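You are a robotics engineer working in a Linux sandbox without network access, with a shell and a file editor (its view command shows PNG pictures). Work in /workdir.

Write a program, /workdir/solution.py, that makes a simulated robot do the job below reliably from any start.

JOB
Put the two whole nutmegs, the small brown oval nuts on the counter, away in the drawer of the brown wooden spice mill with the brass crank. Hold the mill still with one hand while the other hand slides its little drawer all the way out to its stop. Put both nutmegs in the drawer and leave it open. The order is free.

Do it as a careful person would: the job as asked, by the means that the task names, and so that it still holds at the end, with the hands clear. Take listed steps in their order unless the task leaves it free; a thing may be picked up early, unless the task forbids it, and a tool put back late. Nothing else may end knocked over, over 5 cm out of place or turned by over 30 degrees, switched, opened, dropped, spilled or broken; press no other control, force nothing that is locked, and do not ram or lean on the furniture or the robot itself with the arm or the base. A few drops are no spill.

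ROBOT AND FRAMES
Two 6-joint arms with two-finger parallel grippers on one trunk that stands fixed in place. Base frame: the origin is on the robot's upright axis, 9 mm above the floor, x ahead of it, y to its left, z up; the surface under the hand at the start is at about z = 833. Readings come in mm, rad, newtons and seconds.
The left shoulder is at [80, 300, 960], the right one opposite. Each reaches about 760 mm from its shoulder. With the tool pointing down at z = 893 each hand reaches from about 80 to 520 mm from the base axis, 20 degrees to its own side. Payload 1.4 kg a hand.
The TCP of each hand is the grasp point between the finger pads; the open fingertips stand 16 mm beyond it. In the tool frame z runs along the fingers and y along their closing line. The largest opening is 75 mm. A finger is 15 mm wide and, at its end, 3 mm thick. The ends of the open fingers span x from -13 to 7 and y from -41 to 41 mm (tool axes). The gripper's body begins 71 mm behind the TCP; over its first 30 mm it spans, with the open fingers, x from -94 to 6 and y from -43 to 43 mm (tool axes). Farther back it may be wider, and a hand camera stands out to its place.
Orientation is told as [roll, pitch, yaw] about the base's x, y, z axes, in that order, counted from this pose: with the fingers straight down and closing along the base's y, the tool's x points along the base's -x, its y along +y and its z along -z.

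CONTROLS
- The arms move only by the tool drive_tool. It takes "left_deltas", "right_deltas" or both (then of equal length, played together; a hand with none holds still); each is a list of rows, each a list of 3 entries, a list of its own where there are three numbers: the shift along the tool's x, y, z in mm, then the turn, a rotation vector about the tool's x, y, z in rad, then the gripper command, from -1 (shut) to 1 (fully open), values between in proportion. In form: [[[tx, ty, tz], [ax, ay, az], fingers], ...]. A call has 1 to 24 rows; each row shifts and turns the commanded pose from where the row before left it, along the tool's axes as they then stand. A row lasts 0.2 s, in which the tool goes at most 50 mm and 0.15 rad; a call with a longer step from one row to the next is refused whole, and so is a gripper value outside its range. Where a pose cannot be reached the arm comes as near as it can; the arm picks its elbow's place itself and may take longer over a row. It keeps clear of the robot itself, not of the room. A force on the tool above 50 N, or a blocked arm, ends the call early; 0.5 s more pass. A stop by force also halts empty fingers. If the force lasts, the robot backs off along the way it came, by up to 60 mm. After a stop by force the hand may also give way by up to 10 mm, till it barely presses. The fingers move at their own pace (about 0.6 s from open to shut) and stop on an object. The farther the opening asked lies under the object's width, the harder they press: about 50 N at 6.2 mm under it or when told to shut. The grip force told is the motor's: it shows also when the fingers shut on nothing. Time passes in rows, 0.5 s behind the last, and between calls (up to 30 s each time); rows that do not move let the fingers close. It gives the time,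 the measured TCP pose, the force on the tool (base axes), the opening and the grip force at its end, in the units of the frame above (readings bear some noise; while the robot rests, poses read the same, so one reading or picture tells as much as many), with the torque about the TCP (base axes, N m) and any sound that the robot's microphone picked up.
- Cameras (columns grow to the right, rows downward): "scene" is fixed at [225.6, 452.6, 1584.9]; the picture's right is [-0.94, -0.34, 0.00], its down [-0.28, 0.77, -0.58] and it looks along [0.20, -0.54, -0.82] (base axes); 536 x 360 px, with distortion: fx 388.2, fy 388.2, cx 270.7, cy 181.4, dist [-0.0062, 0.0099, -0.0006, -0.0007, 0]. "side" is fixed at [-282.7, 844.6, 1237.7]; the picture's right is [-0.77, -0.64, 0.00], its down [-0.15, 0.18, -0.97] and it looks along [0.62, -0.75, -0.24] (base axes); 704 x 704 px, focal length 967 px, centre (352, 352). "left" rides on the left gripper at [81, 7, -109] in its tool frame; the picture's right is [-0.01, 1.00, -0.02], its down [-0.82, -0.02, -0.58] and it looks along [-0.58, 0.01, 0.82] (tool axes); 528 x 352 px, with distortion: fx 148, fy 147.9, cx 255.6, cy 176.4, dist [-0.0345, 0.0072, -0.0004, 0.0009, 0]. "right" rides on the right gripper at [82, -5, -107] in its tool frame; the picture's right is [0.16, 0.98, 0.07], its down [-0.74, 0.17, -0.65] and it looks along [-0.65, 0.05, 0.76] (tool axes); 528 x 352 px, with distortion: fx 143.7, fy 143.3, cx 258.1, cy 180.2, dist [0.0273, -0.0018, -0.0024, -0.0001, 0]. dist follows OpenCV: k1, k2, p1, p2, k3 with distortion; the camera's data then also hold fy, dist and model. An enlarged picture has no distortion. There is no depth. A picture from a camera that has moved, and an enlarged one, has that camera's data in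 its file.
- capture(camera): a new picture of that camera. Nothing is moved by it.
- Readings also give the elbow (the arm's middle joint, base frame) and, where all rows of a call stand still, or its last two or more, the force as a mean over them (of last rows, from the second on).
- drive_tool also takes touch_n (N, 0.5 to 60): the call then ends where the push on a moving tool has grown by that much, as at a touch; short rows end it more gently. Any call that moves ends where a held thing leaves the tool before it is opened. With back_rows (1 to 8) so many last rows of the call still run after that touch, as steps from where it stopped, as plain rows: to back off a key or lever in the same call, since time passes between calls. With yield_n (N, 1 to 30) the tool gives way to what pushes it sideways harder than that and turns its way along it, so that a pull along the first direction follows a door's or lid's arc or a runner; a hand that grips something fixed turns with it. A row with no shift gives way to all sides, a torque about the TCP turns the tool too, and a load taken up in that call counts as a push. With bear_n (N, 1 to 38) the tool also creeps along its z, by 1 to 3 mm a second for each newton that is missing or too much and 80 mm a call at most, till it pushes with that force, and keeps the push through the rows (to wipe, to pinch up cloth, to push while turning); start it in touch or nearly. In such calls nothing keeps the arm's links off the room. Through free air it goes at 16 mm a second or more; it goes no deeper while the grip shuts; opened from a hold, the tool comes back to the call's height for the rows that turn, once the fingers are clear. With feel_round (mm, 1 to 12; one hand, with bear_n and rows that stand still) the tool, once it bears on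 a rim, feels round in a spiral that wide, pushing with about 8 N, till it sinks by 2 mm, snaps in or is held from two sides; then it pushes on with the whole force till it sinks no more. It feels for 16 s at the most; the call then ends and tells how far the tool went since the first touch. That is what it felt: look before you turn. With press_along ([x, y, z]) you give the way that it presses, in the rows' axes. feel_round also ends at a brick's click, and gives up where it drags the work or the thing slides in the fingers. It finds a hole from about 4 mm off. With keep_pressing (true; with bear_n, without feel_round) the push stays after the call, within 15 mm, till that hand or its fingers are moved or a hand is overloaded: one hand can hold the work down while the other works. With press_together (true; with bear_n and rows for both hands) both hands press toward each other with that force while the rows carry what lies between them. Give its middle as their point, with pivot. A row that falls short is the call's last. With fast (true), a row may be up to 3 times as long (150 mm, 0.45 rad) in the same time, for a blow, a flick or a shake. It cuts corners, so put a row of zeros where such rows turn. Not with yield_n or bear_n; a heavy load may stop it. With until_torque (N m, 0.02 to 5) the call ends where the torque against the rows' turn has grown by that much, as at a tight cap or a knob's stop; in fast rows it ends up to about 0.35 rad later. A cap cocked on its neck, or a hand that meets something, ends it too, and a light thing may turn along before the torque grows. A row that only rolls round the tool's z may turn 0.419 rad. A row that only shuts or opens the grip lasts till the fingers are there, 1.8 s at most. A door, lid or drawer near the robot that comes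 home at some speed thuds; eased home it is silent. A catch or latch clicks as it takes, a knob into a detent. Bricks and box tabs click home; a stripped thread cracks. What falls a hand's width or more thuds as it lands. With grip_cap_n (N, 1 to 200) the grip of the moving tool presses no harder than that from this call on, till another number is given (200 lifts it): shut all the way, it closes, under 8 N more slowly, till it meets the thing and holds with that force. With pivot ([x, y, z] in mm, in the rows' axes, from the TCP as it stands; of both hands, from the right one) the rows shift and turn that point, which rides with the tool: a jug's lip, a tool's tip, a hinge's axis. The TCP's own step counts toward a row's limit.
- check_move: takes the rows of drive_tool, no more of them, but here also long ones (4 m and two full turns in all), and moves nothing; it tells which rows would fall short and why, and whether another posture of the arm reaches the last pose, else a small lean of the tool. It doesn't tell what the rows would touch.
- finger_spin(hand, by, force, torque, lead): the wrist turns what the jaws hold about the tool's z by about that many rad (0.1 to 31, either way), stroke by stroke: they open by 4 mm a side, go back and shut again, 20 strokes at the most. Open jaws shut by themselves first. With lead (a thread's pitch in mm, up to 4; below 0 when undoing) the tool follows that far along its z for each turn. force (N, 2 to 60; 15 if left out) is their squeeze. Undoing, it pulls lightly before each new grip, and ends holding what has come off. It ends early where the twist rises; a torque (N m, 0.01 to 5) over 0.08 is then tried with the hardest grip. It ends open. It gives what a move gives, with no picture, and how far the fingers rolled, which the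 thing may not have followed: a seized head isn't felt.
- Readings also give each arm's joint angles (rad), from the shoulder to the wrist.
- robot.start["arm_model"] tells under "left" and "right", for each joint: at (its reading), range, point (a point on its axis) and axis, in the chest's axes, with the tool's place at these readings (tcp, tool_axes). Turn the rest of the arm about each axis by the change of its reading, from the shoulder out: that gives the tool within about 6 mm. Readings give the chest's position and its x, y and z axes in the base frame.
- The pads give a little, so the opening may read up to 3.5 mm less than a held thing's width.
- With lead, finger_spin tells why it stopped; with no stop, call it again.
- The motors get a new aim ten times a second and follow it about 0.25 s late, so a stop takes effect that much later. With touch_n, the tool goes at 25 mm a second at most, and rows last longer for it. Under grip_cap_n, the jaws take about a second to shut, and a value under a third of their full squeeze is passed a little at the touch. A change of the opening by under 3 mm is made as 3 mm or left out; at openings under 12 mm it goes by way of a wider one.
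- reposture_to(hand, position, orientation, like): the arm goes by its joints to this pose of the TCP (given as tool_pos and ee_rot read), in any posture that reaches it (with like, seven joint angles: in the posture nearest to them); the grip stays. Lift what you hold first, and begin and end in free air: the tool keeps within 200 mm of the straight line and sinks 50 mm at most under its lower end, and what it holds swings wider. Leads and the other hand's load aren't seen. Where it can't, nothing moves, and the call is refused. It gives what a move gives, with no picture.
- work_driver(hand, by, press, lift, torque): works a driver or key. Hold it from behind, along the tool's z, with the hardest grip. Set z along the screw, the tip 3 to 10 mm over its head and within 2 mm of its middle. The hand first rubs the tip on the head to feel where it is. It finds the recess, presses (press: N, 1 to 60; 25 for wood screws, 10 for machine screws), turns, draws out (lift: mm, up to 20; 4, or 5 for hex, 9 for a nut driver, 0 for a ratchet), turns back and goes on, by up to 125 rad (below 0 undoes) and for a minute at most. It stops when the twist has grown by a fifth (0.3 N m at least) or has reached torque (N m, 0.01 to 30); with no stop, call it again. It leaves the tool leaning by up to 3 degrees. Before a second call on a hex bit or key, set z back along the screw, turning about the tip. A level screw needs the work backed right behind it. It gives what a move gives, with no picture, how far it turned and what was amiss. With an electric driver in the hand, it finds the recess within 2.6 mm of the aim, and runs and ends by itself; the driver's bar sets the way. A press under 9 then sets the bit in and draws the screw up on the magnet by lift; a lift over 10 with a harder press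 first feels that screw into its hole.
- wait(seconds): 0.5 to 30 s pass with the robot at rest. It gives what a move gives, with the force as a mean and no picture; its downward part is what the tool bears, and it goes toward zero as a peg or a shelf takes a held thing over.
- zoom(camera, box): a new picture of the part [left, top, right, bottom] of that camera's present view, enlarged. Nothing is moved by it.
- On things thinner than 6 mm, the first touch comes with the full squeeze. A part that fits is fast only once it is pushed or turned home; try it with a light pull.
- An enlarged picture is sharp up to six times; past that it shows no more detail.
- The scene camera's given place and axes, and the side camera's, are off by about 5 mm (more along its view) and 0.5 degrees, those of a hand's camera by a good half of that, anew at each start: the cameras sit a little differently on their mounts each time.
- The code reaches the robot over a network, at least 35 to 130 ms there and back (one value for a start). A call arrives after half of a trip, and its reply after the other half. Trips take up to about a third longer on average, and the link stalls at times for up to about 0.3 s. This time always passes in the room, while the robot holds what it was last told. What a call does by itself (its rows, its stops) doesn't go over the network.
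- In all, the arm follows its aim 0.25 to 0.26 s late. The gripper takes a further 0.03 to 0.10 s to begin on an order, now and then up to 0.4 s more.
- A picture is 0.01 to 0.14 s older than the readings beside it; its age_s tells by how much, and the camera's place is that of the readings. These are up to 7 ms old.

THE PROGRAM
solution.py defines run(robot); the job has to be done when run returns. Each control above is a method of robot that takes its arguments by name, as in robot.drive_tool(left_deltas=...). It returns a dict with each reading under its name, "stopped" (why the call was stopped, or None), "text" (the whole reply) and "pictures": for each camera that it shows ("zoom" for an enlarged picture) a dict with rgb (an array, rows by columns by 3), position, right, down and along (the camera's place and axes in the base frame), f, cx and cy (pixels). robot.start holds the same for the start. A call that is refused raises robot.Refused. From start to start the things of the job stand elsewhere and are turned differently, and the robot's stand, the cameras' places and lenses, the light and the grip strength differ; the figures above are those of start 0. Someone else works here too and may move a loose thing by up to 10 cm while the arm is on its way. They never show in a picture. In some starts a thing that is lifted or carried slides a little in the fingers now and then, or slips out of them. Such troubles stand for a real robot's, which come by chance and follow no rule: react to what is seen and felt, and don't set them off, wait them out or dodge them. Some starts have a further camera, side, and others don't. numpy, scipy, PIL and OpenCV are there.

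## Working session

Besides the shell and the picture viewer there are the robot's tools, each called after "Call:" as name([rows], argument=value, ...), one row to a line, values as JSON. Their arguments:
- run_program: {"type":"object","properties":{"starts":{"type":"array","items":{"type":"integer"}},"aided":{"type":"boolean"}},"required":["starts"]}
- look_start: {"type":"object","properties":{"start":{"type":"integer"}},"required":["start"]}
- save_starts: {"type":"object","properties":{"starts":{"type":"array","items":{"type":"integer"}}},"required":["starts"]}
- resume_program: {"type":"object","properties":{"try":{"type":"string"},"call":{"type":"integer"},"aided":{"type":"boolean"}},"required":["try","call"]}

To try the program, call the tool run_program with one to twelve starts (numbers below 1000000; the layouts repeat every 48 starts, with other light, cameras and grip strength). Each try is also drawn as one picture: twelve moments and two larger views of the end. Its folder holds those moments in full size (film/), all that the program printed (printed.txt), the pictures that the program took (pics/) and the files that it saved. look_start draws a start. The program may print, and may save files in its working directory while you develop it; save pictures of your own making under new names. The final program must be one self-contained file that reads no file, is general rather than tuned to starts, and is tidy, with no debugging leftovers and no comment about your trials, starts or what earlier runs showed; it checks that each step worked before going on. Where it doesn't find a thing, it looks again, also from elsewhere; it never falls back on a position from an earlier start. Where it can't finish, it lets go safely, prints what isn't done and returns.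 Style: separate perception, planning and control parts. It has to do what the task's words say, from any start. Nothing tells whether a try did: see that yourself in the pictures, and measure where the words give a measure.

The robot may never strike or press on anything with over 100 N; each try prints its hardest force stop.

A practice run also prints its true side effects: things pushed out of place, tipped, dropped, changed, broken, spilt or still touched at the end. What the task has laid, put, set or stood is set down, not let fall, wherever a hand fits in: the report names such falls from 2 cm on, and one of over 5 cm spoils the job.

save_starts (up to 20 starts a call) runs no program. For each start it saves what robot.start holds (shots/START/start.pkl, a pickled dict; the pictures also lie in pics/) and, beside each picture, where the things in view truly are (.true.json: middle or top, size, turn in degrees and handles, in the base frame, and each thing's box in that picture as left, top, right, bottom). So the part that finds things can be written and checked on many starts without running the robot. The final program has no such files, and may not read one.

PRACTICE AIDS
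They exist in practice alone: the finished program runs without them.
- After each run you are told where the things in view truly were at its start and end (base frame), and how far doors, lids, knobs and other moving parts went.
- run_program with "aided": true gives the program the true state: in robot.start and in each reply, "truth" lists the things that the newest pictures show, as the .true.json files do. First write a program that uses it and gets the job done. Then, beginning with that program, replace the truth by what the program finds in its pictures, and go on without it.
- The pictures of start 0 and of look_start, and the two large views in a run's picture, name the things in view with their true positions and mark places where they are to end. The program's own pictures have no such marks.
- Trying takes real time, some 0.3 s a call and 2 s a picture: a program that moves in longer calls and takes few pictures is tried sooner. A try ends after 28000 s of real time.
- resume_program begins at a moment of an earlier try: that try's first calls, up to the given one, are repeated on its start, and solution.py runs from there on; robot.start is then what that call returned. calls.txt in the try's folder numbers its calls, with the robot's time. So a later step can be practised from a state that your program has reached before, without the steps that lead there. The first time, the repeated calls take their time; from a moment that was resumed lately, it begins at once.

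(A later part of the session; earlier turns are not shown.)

```bash
cd /workdir && wc -l parts/*.py && cat parts/p9b_job.py
```

```text
    22 parts/e1.py
    52 parts/e2.py
    75 parts/e3.py
    60 parts/e4.py
    26 parts/e5.py
    23 parts/e6.py
    31 parts/e7.py
   121 parts/p0_head.py
    85 parts/p1_kin.py
   165 parts/p2_shapes.py
   254 parts/p3_view.py
   283 parts/p4_world.py
   180 parts/p5_room.py
   172 parts/p6_path.py
   377 parts/p7_plan.py
   174 parts/p8_rig.py
   162 parts/p9a_look.py
   436 parts/p9b_job.py
    57 parts/x_ctl0.py
    80 parts/x_dbg.py
  2835 total


MILL_WEIGHT = 9.0
HOLDING_DOWN = 10.0
HARDEST_PULL = 36.0
NEARLY_OUT = TRAVEL - 7.0
NUTMEGS = 2
TRIES = 7
THOROUGH = 600


class Job:
    """Does the next thing that is missing, checks it, and after a setback lets go, looks again and goes on."""

    def __init__(self, robot):
        self.rig = Rig(robot)
        self.world, self.planner = self.rig.world, self.rig.planner
        self.look = Lookout(self.rig)
        self.home = self.aim = self.grip = None
        self.exits, self.trail = {}, []
        self.mill_hand = self.nutmeg_hand = None
        self.slide, self.stop, self.answered = 0.0, TRAVEL, 0.0
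        self.stowed = []
        self.inspected = False

    # Reaching for things and leaving them

    def approach(self, hand, grasp, locate, look):
        """Bring a hand close to a grasp on a thing, looking at it again and again, and return the grasp's pose."""
        self.aim, self.inspected = locate() @ grasp.poses, False
        self.rig.travel(hand, self.planner.solve(hand, locate() @ grasp.before()), hand == self.nutmeg_hand)
        for share in (1.0, 0.5, 0.0):
            if not look(hand) and share > 0:
                raise Failure(f"the {hand} hand does not see what it reaches for")
            if gap(locate() @ grasp.poses, self.aim)[0] > 25:
                raise Failure(f"what the {hand} hand reaches for is no longer where it was")
            self.exits[hand] = locate() @ grasp.before()
            if share > 0:
                self.rig.move(hand, locate() @ grasp.before(share), within=1.0 + 3 * share ** 2)
        return locate() @ grasp.poses

    def arrive(self, hand, pose):
        miss = self.rig.move(hand, pose, 7.0, tries=2)
        if miss > 6:
            raise Failure(f"the {hand} hand stays {miss:.0f} mm short of its aim")

    def let_go(self, hand, opening):
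        """Open a hand without pushing, and back it off the way it came."""
        for stages in range(int(self.answered / 4) + 1, 0, -1):
            self.rig.relax(hand, 1 / stages)
            if self.answered:
                self.answer_pull(hand)
        self.rig.fingers(hand, opening)
        self.back_off(hand)
        self.answer_pull(hand)

    def back_off(self, hand):
        if hand in self.exits:
            self.rig.move(hand, self.exits.pop(hand), within=6.0, tries=1)

    # The mill

    def mill_grips(self):
        """The grips on the mill to choose from: the one that a hand has, or all that each hand can take."""
        if self.mill_hand:
            pose = inverse(self.world.mill().pose) @ self.world.tool(self.mill_hand)
            return {self.mill_hand: replace(self.grip, poses=pose, merit=np.zeros(()))[None]}
        grips = {hand: self.planner.grips(hand) for hand in HANDS}
        return {hand: grips[hand] for hand in HANDS if len(grips[hand])}

    def holds_mill(self):
        return 2 < self.world.width[self.mill_hand] < 12

    def take_mill(self, haul):
        """Grip the mill by its hopper, unless it is held already, and carry it as planned."""
        hand = haul.hand
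        if not self.mill_hand:
            self.rig.opening[hand] = haul.grip.width
            self.arrive(hand, self.approach(hand, haul.grip, lambda: self.world.mill().pose, self.look.mill))
            self.home = place_of(self.world.mill().pose) if self.home is None else self.home
            self.mill_hand, self.grip = hand, haul.grip
            self.rig.fingers(hand, 0.0, grip_cap_n=200)
            self.world.jolted(2.5)
            if not self.holds_mill():
                raise Failure("the hopper's wall is not between the fingers")
            self.look.mill(hand)
        if len(haul.places) > 1:
            self.carry_mill(haul.places)

    def place_mill(self, pose, within):
        """Move the carried mill straight to a pose."""
        hand = self.mill_hand
        miss = self.rig.move(hand, pose @ inverse(self.world.mill().pose) @ self.world.tool(hand), 6.0, within)
        if not self.holds_mill():
            raise Failure("the mill slipped out of the fingers")
        return miss

    def lift_mill(self, lift):
        hand, mill = self.mill_hand, self.world.mill()
        if not self.world.carrier:
            if self.rig.load[hand].any():
                self.rig.relax(hand)
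            self.world.lifted(hand)
            self.trail = []
            self.rig.push(hand, MILL_WEIGHT * mill.scale ** 3 * UP, mill.world([0, 0, 60]))
        for _ in range(2):
            self.place_mill(self.planner.pose_at(place_of(mill.pose), lift), 5.0)
            self.world.jolted(3.5)
            self.look.mill(hand, *self.look.fixed)

    def carry_mill(self, places):
        """Lift the mill, take it through these places, and set it down if the counter is under the last."""
        hand, line = self.mill_hand, fill_in(places, PLACE_LEVERS, 5.0)
        lift = LIFT if self.planner.borne(line).all() else HIGH_LIFT
        self.lift_mill(lift)
        for stretch in np.array_split(line, len(line) // 14 + 1):
            poses = self.planner.pose_at(stretch, lift)
            self.trail += list(stretch)
            self.rig.trace(hand, poses @ inverse(self.world.mill().pose) @ self.world.tool(hand), 10.0)
            if self.place_mill(poses[-1], 6.0) > 30:
                raise Failure("the mill was held up on its way")
        self.look.mill(hand, *self.look.fixed)
        if self.planner.borne(places[-1]):
            self.set_mill_down(places[-1])

    def set_mill_down(self, place):
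        for lift in (10.0, 0.0):
            self.place_mill(self.planner.pose_at(place, lift), 3.0)
        for share in (0.5, 1.0, 1.0):
            self.rig.relax(self.mill_hand, share)
        self.world.landed(5.0)
        self.look.mill(self.mill_hand, *self.look.fixed)

    def release_mill(self):
        hand, self.mill_hand = self.mill_hand, None
        self.exits[hand] = shifted(self.world.tool(hand), self.world.mill().pose[:3, :3] @ self.grip.backs)
        self.let_go(hand, self.grip.width)
        self.world.jolted(3.0)
        self.look.mill(hand)
        self.look.rest(hand)

    def park_mill(self, nutmegs=()):
        """Bring the mill to where these nutmegs can be put in, or home if there are none, and let go of it."""
        home = place_of(self.world.mill().pose) if self.home is None else self.home
        try:
            haul = self.planner.parking(self.mill_grips(), home, nutmegs)
        except Failure:
            if not self.world.carrier:
                raise
            way = np.array([place_of(self.world.mill().pose)] * 2 + self.trail[::-1])
            way[:, 2] = np.unwrap(way[:, 2])
            haul = Haul(self.mill_hand, self.grip, list(way))
        self.take_mill(haul)
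        self.release_mill()

    def leave_mill(self):
        """Let go of the mill; if it was carried off, set it down where it is needed next."""
        if self.world.carrier or not self.mill_at_home():
            self.park_mill(self.planner.nutmegs if self.drawer_open() else ())
        else:
            self.release_mill()

    def mill_at_home(self):
        away = offset(place_of(self.world.mill().pose), self.home) if self.home is not None else np.zeros(3)
        return norm(away[:2]) < 40 and abs(away[2]) < np.radians(22)

    # The drawer

    def drawer_pose(self):
        mill = self.world.mill()
        return mill.pose @ frame(position=[mill.slide * mill.scale, 0, 0])

    def drawer_open(self):
        return self.slide > self.stop - 2.5

    def answer_pull(self, hand):
        """Let the holding hand push against the pull of this one, so that the mill stays where it is."""
        outward = self.world.mill().pose[:3, 0]
        pull = max(self.rig.force(hand) @ outward, 0.0) if hand in self.exits else 0.0
        if abs(pull - self.answered) > 1.2 or pull == 0 < self.answered:
            self.rig.push(other(hand), (self.answered - pull) * outward, self.world.mill().world(KNOB))
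            self.answered = pull

    def pull_to_stop(self, hand, back):
        """Pull the held knob, a few newtons harder where it sticks, until it is seen to be out and comes no farther."""
        world, rig = self.world, self.rig
        posture = world.mill().pose[:3, :3].T @ world.tool(hand)[:3, :3]
        gained, stalls = 0.0, 0
        for _ in range(20):
            mill, before = world.mill(), world.tool(hand) - world.tool(other(hand))
            axes, give = mill.pose[:3, :3], rig.give(hand, mill.pose[:3, 0])
            if not 14 < world.width[hand] / mill.scale < 25:
                raise Failure("the drawer's knob is not between the fingers")
            wanted = max(0.9 * (TRAVEL - mill.slide) * mill.scale, 1.2 * give)
            step = np.clip(min(wanted, 3.5 * give + 2 * gained), 5.0, 28.0)
            rig.glide(hand, frame(axes @ posture, world.tool(hand)[:3, 3] + step * axes[:, 0]), 6.0)
            self.answer_pull(hand)
            self.exits[hand] = shifted(world.tool(hand), axes @ back)
            gained = (world.tool(hand) - world.tool(other(hand)) - before)[:3, 3] @ axes[:, 0]
            world.reset("works", [min(mill.slide + gained / mill.scale, TRAVEL), mill.crank], [2.0, 0.06])
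            world.jolted(1.0 + step / 14)
            self.look.drawer(hand, *self.look.fixed)
            stalls = stalls + 1 if gained < 0.35 * step and world.mill().slide > NEARLY_OUT else 0
            if stalls > (1 if world.mill().slide > TRAVEL - 2.5 else 3):
                return
            if self.answered > HARDEST_PULL:
                break
        raise Failure("the drawer does not come out")

    def pull_drawer(self, hand):
        """Hold the mill down, take the knob with this hand, pull the drawer out and let go of it."""
        world, rig = self.world, self.rig
        pulls = self.planner.pull(hand, world.mill(), world.balls(other(hand)), THOROUGH)
        if not len(pulls):
            raise Failure("the drawer's knob cannot be reached")
        if not world.carrier and not rig.load[self.mill_hand].any():
            rig.push(self.mill_hand, -HOLDING_DOWN * UP, world.tool(self.mill_hand)[:3, 3])
            world.jolted(2.0)
        rig.opening[hand] = pulls.width
        self.arrive(hand, self.approach(hand, pulls[0], self.drawer_pose, self.look.mill))
        rig.fingers(hand, 0.0, grip_cap_n=200)
        self.pull_to_stop(hand, pulls.backs[0])
        self.let_go(hand, pulls.width)
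        world.jolted(2.0)
        self.look.mill(hand)
        self.look.rest(hand)
        self.slide = self.look.drawer_reading()
        self.stop = max(self.slide, NEARLY_OUT + 3.5)

    def open_drawer(self):
        haul = self.planner.opening(self.mill_grips())
        errand = self.planner.clearing() if len(haul.places) == 1 and not self.mill_hand else None
        if errand:
            self.move_nutmeg(*errand)
            return
        self.take_mill(haul)
        puller = other(haul.hand)
        if not len(self.planner.pull(puller, self.world.mill(), self.world.balls(haul.hand), THOROUGH)):
            self.take_mill(self.planner.opening(self.mill_grips()))
        self.pull_drawer(puller)
        if not self.drawer_open():
            raise Failure("the drawer is not out to its stop")

    # The nutmegs

    def holds_nutmeg(self, hand):
        return 11 < self.world.width[hand] / self.world.mill().scale < 26

    def pick_nutmeg(self, hand, nutmeg):
        """Come down round a nutmeg till the fingertips feel the counter, centre them on it, and lift it."""
        world, rig = self.world, self.rig

        def locate():
            return frame(position=world.nutmeg())

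        world.reset("nutmeg", [*nutmeg[:2], NUTMEG * world.mill().scale], [8.0, 8.0, 0.6])
        self.look.nutmeg("scene")
        grasps = self.planner.pick(hand, world.nutmeg(), count=THOROUGH)
        if not len(grasps):
            raise Failure("the nutmeg cannot be reached")
        rig.opening[hand] = grasps.width
        if rig.touch_down(hand, self.approach(hand, grasps[0], locate, self.look.nutmeg)):
            rig.relax(hand, 0.6)
            world.feel_counter(hand)
        self.look.nutmeg(hand)
        miss = (locate() @ grasps.poses[0] - world.tool(hand))[:3, 3]
        target = shifted(world.tool(hand), [*miss[:2], max(miss[2], 0.0)])
        if gap(world.tool(hand), target)[0] > 3:
            rig.relax(hand)
            rig.move(hand, shifted(target, 5 * UP), within=2.0)
            rig.move(hand, shifted(target, -UP), within=2.0, tries=1)
        lower_finger_rise = (grasps.width / 2 - NUTMEG * world.mill().scale) * abs(target[2, 1])
        if lower_finger_rise > 1.5:
            rig.glide(hand, shifted(world.tool(hand), -(lower_finger_rise + 2) * UP), 6.0)
        rig.fingers(hand, 0.0, grip_cap_n=20)
        self.back_off(hand)
        if not self.holds_nutmeg(hand):
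            raise Failure("the nutmeg is not between the fingers")
        self.nutmeg_hand = hand
        self.planner.nutmegs.pop()

    def bring_nutmeg(self, grasps, locate, look):
        """Lower the held nutmeg, without force, to the best of these grasps, and tell where it has got to."""
        hand = self.nutmeg_hand

        def still_held():
            if not self.holds_nutmeg(hand):
                raise Failure("the nutmeg slipped out of the fingers")
            return True

        if not len(grasps):
            raise Failure("there is no way to set the nutmeg down")
        pose = self.approach(hand, grasps[0], locate, lambda _: still_held() and look(hand))
        self.rig.glide(hand, pose, 6.0)
        if 2 < gap(self.world.tool(hand), pose)[0] < 7:
            self.rig.glide(hand, pose, 6.0)
        still_held()
        return apply(self.world.tool(hand), IN_HAND)

    def release_nutmeg(self):
        hand, self.nutmeg_hand = self.nutmeg_hand, None
        self.let_go(hand, max(self.world.width[hand], 19 * self.world.mill().scale) + 9)

    def lay_nutmeg(self, spot=None):
        """Lay the held nutmeg on a spot of the counter, or on a free one near by."""
        hand = self.nutmeg_hand
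        if spot is None:
            below = np.append(self.world.tool(hand)[:2, 3], self.world.nutmeg()[2])
            spot = self.planner.handover(below, [hand])[1]
        place = self.bring_nutmeg(self.planner.pick(hand, spot), lambda: frame(position=spot + UP), lambda _: True)
        self.release_nutmeg()
        self.planner.nutmegs.append(np.append(place[:2], spot[2]))
        self.look.rest(hand)

    def put_nutmeg_in(self):
        hand = self.nutmeg_hand
        drops = self.planner.drop(hand, self.world.mill(), self.stowed, THOROUGH)
        place = self.bring_nutmeg(drops, lambda: self.world.mill().pose, self.look.mill)
        mill = self.world.mill()
        out, aside, height = mill.local(place)
        if not (58 < out < mill.slide + 38 and abs(aside) < 26 and height < 60):
            raise Failure("the nutmeg is not over the drawer")
        self.stowed.append(mill.scale * mill.local(place))
        self.release_nutmeg()
        self.look.rest(hand)
        self.slide = self.look.drawer_reading()

    def move_nutmeg(self, nutmeg, hand, spot):
        """Take a nutmeg to a spot on the counter, or to the drawer if there is none."""
        self.pick_nutmeg(hand, nutmeg)
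        if spot is None:
            self.put_nutmeg_in()
        else:
            self.lay_nutmeg(spot)

    def free_hand(self):
        """Put the held nutmeg into the drawer if that can be done, else back on the counter."""
        if self.drawer_open() and len(self.planner.drop(self.nutmeg_hand, self.world.mill())):
            self.put_nutmeg_in()
        else:
            self.lay_nutmeg()

    def stow_nutmeg(self):
        """Put a nutmeg into the drawer, or bring it and the drawer within one hand's reach."""
        if not self.planner.nutmegs:
            raise Failure("no further nutmeg is to be seen")
        errand = self.planner.errand()
        if errand is None and self.planner.free_picks(self.planner.nutmegs):
            self.park_mill(self.planner.nutmegs)
            errand = self.planner.errand()
        if errand is None:
            raise Failure("no hand can take a nutmeg to the drawer")
        self.move_nutmeg(*errand)

    # The whole

    def explore(self):
        self.look.find_mill()
        self.look.survey(NUTMEGS)
        self.slide = self.look.drawer_reading()
        self.planner.prepare()

    def inspect(self):
        """With the hands drawn in, see that the drawer is still out and that no nutmeg has landed beside it."""
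        self.look.rest(*HANDS)
        self.look.refind_mill()
        self.slide = self.look.drawer_reading()
        self.planner.nutmegs = self.look.strays()[:len(self.stowed)]
        del self.stowed[len(self.stowed) - len(self.planner.nutmegs):]
        self.inspected = True

    def job_steps(self):
        """The aims in their order: whether each is reached, the step towards it, and what is wrong till then."""
        return [(self.planner.rims is not None, self.explore, "the mill and the nutmegs were not found"),
                (not self.nutmeg_hand, self.free_hand, "a nutmeg is still in a hand"),
                (self.drawer_open(), self.open_drawer, "the drawer is not out to its stop"),
                (not self.mill_hand, self.leave_mill, "the mill is still in a hand"),
                (len(self.stowed) == NUTMEGS, self.stow_nutmeg, f"only {len(self.stowed)} of the nutmegs went in"),
                (self.mill_at_home(), self.park_mill, "the mill is not back in its place"),
                (self.inspected, self.inspect, "the result was not checked")]

    def closing_steps(self):
        """The aims of leaving all things safe, whether or not the job is done."""
        return [(not self.nutmeg_hand, self.lay_nutmeg, ""), (not self.mill_hand, self.leave_mill, ""),
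                (self.mill_at_home(), self.park_mill, "")]

    def recover(self, keep_mill):
        """After a setback: see what the hands still hold, draw the free ones in, and look at everything again."""
        world = self.world
        self.rig.settle()
        self.planner.failed += [] if self.aim is None else [self.aim]
        self.aim = None
        if self.nutmeg_hand and not self.holds_nutmeg(self.nutmeg_hand):
            self.nutmeg_hand = None
        if world.carrier and not self.holds_mill():
            world.landed(20.0)
        for hand in set(self.exits) - {self.mill_hand}:
            opening = max(world.width[hand] + 10, self.rig.opening[hand])
            self.let_go(hand, 0.0 if hand == self.nutmeg_hand else min(opening, FULL_OPENING))
        found = self.look.refind_mill()
        self.look.rest(*(hand for hand in HANDS if hand not in (self.mill_hand, self.nutmeg_hand)))
        if self.mill_hand and not world.carrier and not (keep_mill and self.holds_mill()):
            self.release_mill()
        if not found and not self.look.refind_mill() and not self.mill_hand:
            self.look.rest(*HANDS)
            raise Failure("the spice mill is not to be seen")
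        self.slide = self.look.drawer_reading()
        if not self.mill_hand and not self.nutmeg_hand:
            self.look.survey(NUTMEGS - len(self.stowed))

    def pursue(self, steps):
        """Take the first step whose aim is not reached, till there is none or one has gone wrong too often."""
        setbacks, unsettled = Counter(), False
        for _ in range(40):
            step = next((step for reached, step, _ in steps() if not reached), None)
            try:
                if unsettled:
                    self.recover(setbacks[step] % 2 == 1)
                    unsettled = False
                elif step is None or setbacks[step] >= TRIES:
                    return
                else:
                    step()
            except Failure as failure:
                print(f"Setback: {failure}.")
                setbacks[step] += 1
                unsettled = self.planner.rims is not None and setbacks[step] <= TRIES + 1


def run(robot):
    job = Job(robot)
    job.pursue(job.job_steps)
    job.pursue(job.closing_steps)
    for reached, _, complaint in job.job_steps():
        if not reached:
            print(f"Not done: {complaint}.")
```

```bash
cd /workdir && cat parts/p8_rig.py
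```

```text
# ----------------------------------------------------------------------------------------------
# Control
# ----------------------------------------------------------------------------------------------

STIFFNESS = np.array([80e3, 80e3, 80e3, 10e3, 10e3, 10e3])
FRICTION = np.array([0.004, 0.0115, 0.008, 0.007, 0.007, 0.005])


class Rig:
    """Drives the soft arms to true poses and takes pictures, keeping the world's estimate up to date."""

    def __init__(self, robot):
        self.robot = robot
        self.state = robot.start
        chest = np.array(self.state["chest position"])
        self.arms = {hand: Arm(self.state["arm_model"][hand], chest) for hand in HANDS}
        cameras = {hand: inverse(self.reading(hand)) @ View(hand, self.state["pictures"][hand]).told for hand in HANDS}
        self.world = World({hand: Body(self.arms[hand], cameras[hand]) for hand in HANDS})
        self.planner = Planner(self.world)
        self.take(self.state)
        self.command = dict(self.world.angles)
        self.opening = dict.fromkeys(HANDS, FULL_OPENING)
        self.load = dict.fromkeys(HANDS, np.zeros(6))
        self.adrift = set()

    def reading(self, hand):
        """The tool's pose as the motors tell it."""
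        axes = Rotation.from_euler("xyz", self.state[hand + "_ee_rot"]).as_matrix() * [-1, 1, -1]
        return frame(axes, self.state[hand + "_tool_pos"])

    def call(self, control, **arguments):
        try:
            return getattr(self.robot, control)(**arguments)
        except self.robot.Refused as refusal:
            raise Failure(f"{control} was refused ({refusal})") from refusal

    def take(self, state):
        self.state = state
        for hand in HANDS:
            self.world.moved(hand, self.arms[hand].solve(self.reading(hand)), state[hand + "_width"])

    def motor_angles(self, hand, poses):
        """What the motors read when the tool truly has these poses."""
        return self.arms[hand].solve(poses @ inverse(nudge(self.world[hand, "play"]))) - self.world[hand, "joints"]

    def brace(self, hand, angles):
        """By how much the command has to lead these angles for the hand to exert its force and torque (tool axes)."""
        return self.arms[hand].rates(angles) @ self.load[hand] / STIFFNESS

    def give(self, hand, direction):
        """By how many mm a newton along a direction moves the tool."""
        levers = self.arms[hand].rates(self.world.angles[hand])[:, :3] @ (direction @ self.world.tool(hand)[:3, :3])
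        return np.sum(levers ** 2 / STIFFNESS)

    def force(self, hand):
        """The force that the tool exerts, going by how far the joints trail their command."""
        angles, doubt = self.world.angles[hand], FRICTION * STIFFNESS + 200
        levers, torques = self.arms[hand].rates(angles)[:, :3], STIFFNESS * (self.command[hand] - angles)
        return self.world.tool(hand)[:3, :3] @ np.linalg.lstsq(levers / doubt[:, None], torques / doubt, rcond=None)[0]

    def play(self, hand, commands, **options):
        """Command these joint angles, one set a row, as far as the arm can follow."""
        fingers = float(np.clip(2 * self.opening[hand] / FULL_OPENING - 1, -1, 1))
        for first in range(0, len(commands), 24):
            angles = np.array([self.command[hand], *commands[first:first + 24]])
            poses = self.arms[hand].pose(angles)
            rows = [[step[:3, 3].tolist(), turn_vector(step[:3, :3]).tolist(), fingers]
                    for step in inverse(poses[:-1]) @ poses[1:]]
            self.take(self.call("drive_tool", **{hand + "_deltas": rows}, **options))
            self.command[hand] = angles[-1]
            if self.state["stopped"] or "out of reach" in self.state["text"]:
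                self.command[hand] = self.world.angles[hand]
                self.adrift.add(hand)
                if self.state["stopped"]:
                    raise Failure(f"the {hand} arm stopped ({self.state['stopped']})")
                return

    def anchor(self, hand):
        """Command the present pose anew: a move that was cut short leaves the commanded pose only roughly known."""
        self.adrift.discard(hand)
        self.command[hand] = self.world.angles[hand]
        self.take(self.call("reposture_to", hand=hand, position=self.state[hand + "_tool_pos"],
                            orientation=self.state[hand + "_ee_rot"], like=self.state[hand + "_joint angles"]))

    def settle(self):
        self.take(self.call("wait", seconds=1.0))

    def sweep(self, hand, commands, pace):
        """Run through closely spaced joint angles at up to pace mm a row, easing in and out."""
        arm = self.arms[hand]
        commands = np.vstack([self.command[hand], np.clip(commands, arm.low + [0.02, 0.02, 0.2, 0.02, 0.02, 0.02], arm.high - 0.02)])
        poses = arm.pose(commands)
        steps = inverse(poses[:-1]) @ poses[1:]
        swiftest = min(pace / 200, 0.13)
        cost = np.max([norm(steps[:, :3, 3]) / pace, norm(turn_vector(steps[:, :3, :3])) / swiftest,
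                       np.abs(np.diff(commands, axis=0)).max(1) / (1.5 * swiftest)], 0)
        done = np.concatenate([[0], np.cumsum(cost + 1e-6)])
        count = int(np.ceil(done[-1])) + (2 if done[-1] > 1.5 else 0)
        speed = np.minimum(np.minimum(np.arange(count) + 1, count - np.arange(count)), 3)
        places = np.cumsum(speed) / speed.sum() * done[-1]
        self.play(hand, np.stack([np.interp(places, done, joint) for joint in commands.T], -1))

    def follow(self, hand, path, pace=35.0):
        """Run along true joint angles through free air."""
        line = fill_in(path, JOINT_LEVERS, 5.0)[1:]
        lead = np.linspace(1, 0, len(line) + 1)[1:, None] * (self.command[hand] - self.world.angles[hand])
        self.sweep(hand, line - self.world[hand, "joints"] + lead, pace)

    def travel(self, hand, goal, laden=False):
        """Take an arm round all that is in the way to true joint angles."""
        width = max(self.opening[hand], self.world.width[hand])
        if hand in self.adrift:
            self.anchor(hand)
        if norm((goal - self.world.joints(hand)) * JOINT_LEVERS) > 25:
            self.follow(hand, self.planner.way_to(hand, goal, width, laden), 20.0 if laden else 35.0)
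        if np.abs(goal - self.world.joints(hand)).max() > 0.15:
            raise Failure(f"the {hand} arm was stopped on its way")

    def trace(self, hand, poses, pace):
        """Run through closely spaced true poses, with the command leading by what load and friction take."""
        now, angles = self.world.angles[hand], self.motor_angles(hand, poses)
        lead = self.command[hand] - now - self.brace(hand, now)
        rubbing = FRICTION * np.sign(angles - now) - np.clip(lead, -1.2 * FRICTION, 1.2 * FRICTION)
        lead = lead + 0.85 * rubbing * (1 - np.exp(-np.abs(angles - now) / 0.003))
        self.sweep(hand, angles + self.brace(hand, angles) + lead, pace)

    def glide(self, hand, target, pace=10.0):
        self.trace(hand, between(self.world.tool(hand), target, np.linspace(0, 1, 9)[1:]), pace)

    def move(self, hand, target, pace=10.0, within=1.2, tries=3):
        """Go straight to a true pose, work off what the soft joints leave, and tell how far off the tool ends."""
        self.glide(hand, target, pace)
        for _ in range(tries):
            distance, angle = gap(self.world.tool(hand), target)
            if (distance < within and angle < 0.03) or distance > 20:
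                break
            self.glide(hand, between(self.world.tool(hand), target, 0.8), pace)
        return gap(self.world.tool(hand), target)[0]

    def touch_down(self, hand, target):
        """Go to a pose and on below it until the hand comes no lower. False if it meets nothing."""
        for depth in np.arange(2.0, 23, 4):
            height = self.world.tool(hand)[2, 3]
            self.glide(hand, shifted(target, -depth * UP), 6.0)
            if self.world.tool(hand)[2, 3] > max(height - 1.3, target[2, 3] - depth + 4):
                return True
        return False

    def push(self, hand, force, point):
        """Let the hand exert a further force (N) at a point of what it holds."""
        before, tool = self.brace(hand, self.world.angles[hand]), self.world.tool(hand)
        self.load[hand] = self.load[hand] + ([force, np.cross(point - tool[:3, 3], force)] @ tool[:3, :3]).ravel()
        change = self.brace(hand, self.world.angles[hand]) - before
        self.sweep(hand, self.command[hand] + np.linspace(0, 1, 9)[1:, None] * change, 6.0)

    def relax(self, hand, share=1.0):
        """Bring the command back to where the hand is, so that it stops pushing."""
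        self.load[hand] = np.zeros(6)
        change = self.world.angles[hand] - self.command[hand]
        self.sweep(hand, self.command[hand] + np.linspace(0, share, 5)[1:, None] * change, 5.0)

    def fingers(self, hand, opening, **options):
        self.opening[hand] = opening
        self.play(hand, [self.command[hand]] * 3, **options)

    def view(self, camera, box=None):
        """A new picture, enlarged if a box is given."""
        if box is None:
            picture = self.call("capture", camera=camera)["pictures"][camera]
        else:
            picture = self.call("zoom", camera=camera, box=[int(edge) for edge in box])["pictures"]["zoom"]
        return self.world.masked(View(camera, picture))
```

```bash
cd /workdir && cat parts/p9a_look.py; cat dev/ed.py; cat dev/v.sh; cat mk.sh
```

```text
AROUND_MILL = np.stack(grid([-80, 80], [-80, 90], [-10, 100]), -1).tolist() + [[-45, 0, 160], [0, 85, 205], [30, 40, 205]]


class Lookout:
    """Takes the pictures that the job needs and keeps the world and the planner's map up to date."""

    def __init__(self, rig):
        self.rig, self.world, self.planner = rig, rig.world, rig.planner
        self.lenses = {camera: View(camera, picture) for camera, picture in rig.state["pictures"].items()}
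        self.fixed = sorted(set(self.lenses) - set(HANDS))
        for hand in HANDS:
            self.world.see_fingers(self.lenses[hand])
        for view in self.lenses.values():
            self.world.masked(view)
        self.sights, self.first_mill = [], None
        self.eyes = []

    def close_up(self, camera, points):
        """A new picture of the part of a camera's view where these points are; None if they are out of it."""
        lens = self.lenses[camera]
        pixels = lens.project(points, self.world.camera(lens))
        low, high = np.maximum(pixels.min(0), 0), np.minimum(pixels.max(0), lens.size)
        if (high - low).min() < 20:
            return None
        return self.rig.view(camera, [*low, *high] if ((high - low) / lens.size).max() < 0.8 else None)

    def mill_view(self, camera, mill=None):
        mill = mill or self.world.mill()
        return self.close_up(camera, mill.world(AROUND_MILL + [[mill.slide + 95, side, 20] for side in (-50, 50)]))

    def lock_on(self, camera):
        """Search a camera's whole view for the mill. True if it was found."""
        view = self.rig.view(camera)
        for mill in guess_mills(view, [self.world.counter()] if self.world.counter() else COUNTER_HEIGHTS):
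            zoom = self.mill_view(camera, mill)
            if zoom is None:
                continue
            turned = [replace(mill, pose=mill.pose @ frame(turn(k * np.pi / 2 * UP))) for k in range(4)]
            guess, count, share = max((self.world.supposing(one, view.pose[:3, 3]).fit_mill(zoom) for one in turned),
                                      key=lambda fit: fit[1] * fit[2])
            if count >= 110 and share > 0.62:
                self.world.adopt(guess)
                return True
        return False

    def find_mill(self):
        """Find the mill from the start, drawing the arms in and swinging them aside if they hide it."""
        found = any(self.lock_on(camera) for camera in self.fixed)
        for swing in (0.0, 0.5, -0.4):
            for hand, outward in zip(HANDS, (1, -1)):
                self.rig.follow(hand, [self.world.joints(hand), DRAWN_IN + swing * outward * np.eye(6)[0]])
            if found or any(self.lock_on(camera) for camera in self.fixed + list(HANDS)):
                return
        raise Failure("the spice mill was not found")

    def mill(self, *cameras):
        """Look at the mill with each of these cameras. True if one of them shows it as believed."""
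        self.world.loosen("works", [0.0, 0.03])
        return any([view is not None and self.world.see_mill(view) for view in map(self.mill_view, cameras)])

    def refind_mill(self):
        """Look at the mill with all cameras, and search for it if it has been moved. True if it was seen."""
        cameras = self.fixed + list(HANDS)
        return self.mill(*cameras) or (not self.world.carrier and any(map(self.lock_on, cameras)))

    def drawer(self, *cameras):
        """Read how far the drawer is out with the first of these cameras that shows it. False if none does."""
        return any(view is not None and self.world.see_drawer(view) for view in map(self.mill_view, cameras))

    def drawer_reading(self):
        """How far the drawer is out: the middle of what all cameras read and, to break a tie, what was believed."""
        slides = [self.world.mill().slide] + [self.world.mill().slide for camera in self.lenses if self.drawer(camera)]
        slide = np.clip(np.median(slides[len(slides) % 2 == 0:]), 0, TRAVEL)
        self.world.reset("works", [slide, self.world.mill().crank], [1.0, 0.06])
        return slide

    def nutmeg(self, camera):
        """Look for the nutmeg aimed at; a hand looks farther round if it is not in its place. True if it was seen."""
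        world = self.world
        others = [nutmeg for nutmeg in self.planner.nutmegs if norm(nutmeg - world.nutmeg()) > 12]
        for reach in (22.0, 140.0)[:1 + (camera in HANDS)]:
            view = self.close_up(camera, world.nutmeg() + (reach + 45) * heading(np.arange(8) * np.pi / 4))
            if view is None:
                continue
            seen = [(norm(place - world.nutmeg()), pixel)
                    for pixel, place in zip(*spot_nutmegs(view, world.mill(), world.counter()))
                    if all(norm(place - nutmeg) > min(norm(place - world.nutmeg()), 30) for nutmeg in others)]
            away, pixel = min(seen, key=lambda entry: entry[0], default=(np.inf, None))
            if away > reach:
                away, pixel = 0.0, track_nutmeg(view, world.mill(), world.nutmeg()) if camera in HANDS else None
            if pixel is not None:
                off_sight = norm(np.cross(apply(inverse(view.pose), world.nutmeg()), view.rays(pixel)))
                world.loosen("nutmeg", np.array([1, 1, 0]) * (away if away > 14 and off_sight > 11 else 0.5))
                world.see_nutmeg(view, pixel)
                self.planner.nutmegs = others + [world.nutmeg()]
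                return True
        return False

    def strays(self):
        """The nutmegs that two cameras show on the counter near the drawer."""
        mill = self.world.mill()
        below = mill.world([mill.slide + 20, 0, 0])
        views = [self.close_up(camera, below + 170 * heading(np.arange(8) * np.pi / 4)) for camera in self.lenses]
        found = agreed_nutmegs([view for view in views if view], mill, self.world.counter(), 1.0)
        return [nutmeg for nutmeg in found if norm(nutmeg - below) < 150]

    def rest(self, *hands):
        for hand in hands:
            self.rig.travel(hand, self.planner.rest(hand, self.lenses["scene"].pose[:3, 3]))

    def overview(self, camera):
        """A camera's whole view, placed by the mill where that shows, and added to those that the map is made from."""
        self.mill(camera)
        view = self.rig.view(camera)
        self.sights.append((view, counter_marks(view, self.world.mill(), self.world.counter())))
        return view

    def overlook(self, hand, target):
        """Take a hand's camera to where it looks down on a target, and return that view."""
        self.rig.opening[hand] = 0.0
        self.rig.travel(hand, self.planner.viewpoint(hand, self.lenses[hand], target, self.eyes))
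        view = self.overview(hand)
        self.eyes.append(view.pose[:3, 3])
        return view

    def chart(self, views, wanted):
        """Make the planner's map and its list of nutmegs anew."""
        for view, _ in self.sights:
            if view.camera in self.fixed:
                view.pose = self.world.camera(view)
        self.planner.nutmegs = agreed_nutmegs(views, self.world.mill(), self.world.counter())[:wanted]
        self.planner.room = Room(self.sights, self.first_mill, self.world.counter(), self.planner.nutmegs)

    def survey(self, wanted):
        """Look over the counter from several places, until so many nutmegs have been seen from near by."""
        world, planner = self.world, self.planner
        first, views = self.first_mill is None, []
        if first:
            self.first_mill, views = world.mill(), [self.lenses[camera] for camera in self.fixed]
            self.sights = [(view, counter_marks(world.balanced(view), world.mill(), world.counter())) for view in views]
        views += [self.overview(camera) for camera in self.fixed + list(HANDS)]
        self.chart(views, wanted)
        foot = world.mill().pose[:3, 3]
        for hand in HANDS:
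            if first or len(planner.nutmegs) < wanted:
                views.append(self.overlook(hand, foot))
                self.rest(hand)
                self.chart(views, wanted)
        aside = np.cross(UP, planner.room.inward)
        unseen = sorted((foot + step * aside for step in (-500, -250, 250, 500)), key=norm)
        visited = []
        for _ in range(6):
            new = [nutmeg for nutmeg in planner.nutmegs if all(norm(nutmeg - place) > 150 for place in visited)]
            if not new and (len(planner.nutmegs) == wanted or not unseen):
                break
            visited.append(new[0] if new else unseen.pop(0))
            hand = min(HANDS, key=lambda name: norm(world.bodies[name].arm.base - visited[-1]))
            views.append(self.overlook(hand, visited[-1]))
            self.chart(views, wanted)
            self.rest(hand)
def sub(path,a,b,cnt=1):
    import glob
    path=glob.glob('/workdir/parts/%s*'%path)[0]
    s=open(path).read(); assert a in s,(path,a); open(path,'w').write(s.replace(a,b,cnt))
def cut(path,a,b,new):
    "replace from the start of a up to the start of b (None: the end)"
    import glob
    path=glob.glob('/workdir/parts/%s*'%path)[0]
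    s=open(path).read(); i=s.index(a); j=s.index(b,i+1) if b else len(s); open(path,'w').write(s[:i]+new+s[j:])
#!/bin/sh
# v.sh RUN_START from to [all]
f=/workdir/runs/$(echo $1 | sed 's/_/_start/')/out.txt
awk -v a=${2:-0} -v b=${3:-99999} '{n=$1; sub(/#/,"",n); if (n+0>=a && n+0<=b || $1 !~ /^#/) print}' $f | { if [ -z "$4" ]; then grep -v "way_to\| \. "; else grep -v way_to; fi; } | sed 's/see_mill -> //; s/z0 tilt0 //; s/ (foot [0-9]* tilt 0)//; s/ s[01]\.[0-9]*//; s/  */ /g; s/\[ /[/g; s/ \]/]/g; s/slide -\?0\.[0-9] //; s/yaw-\?0 //; s/\. / /g;s/\.\]/]/g' | sed 's# crank -\?0/360##; s# drawer 0/[0-9]*##; s#ERR ##; s#move -> ##; s# deg##; s# ok##' | cut -c1-190
#!/bin/sh
cd /workdir; cat parts/p*.py > solution.py; [ "$1" = final ] || cat parts/x_dbg.py >> solution.py; python -m py_compile solution.py
```

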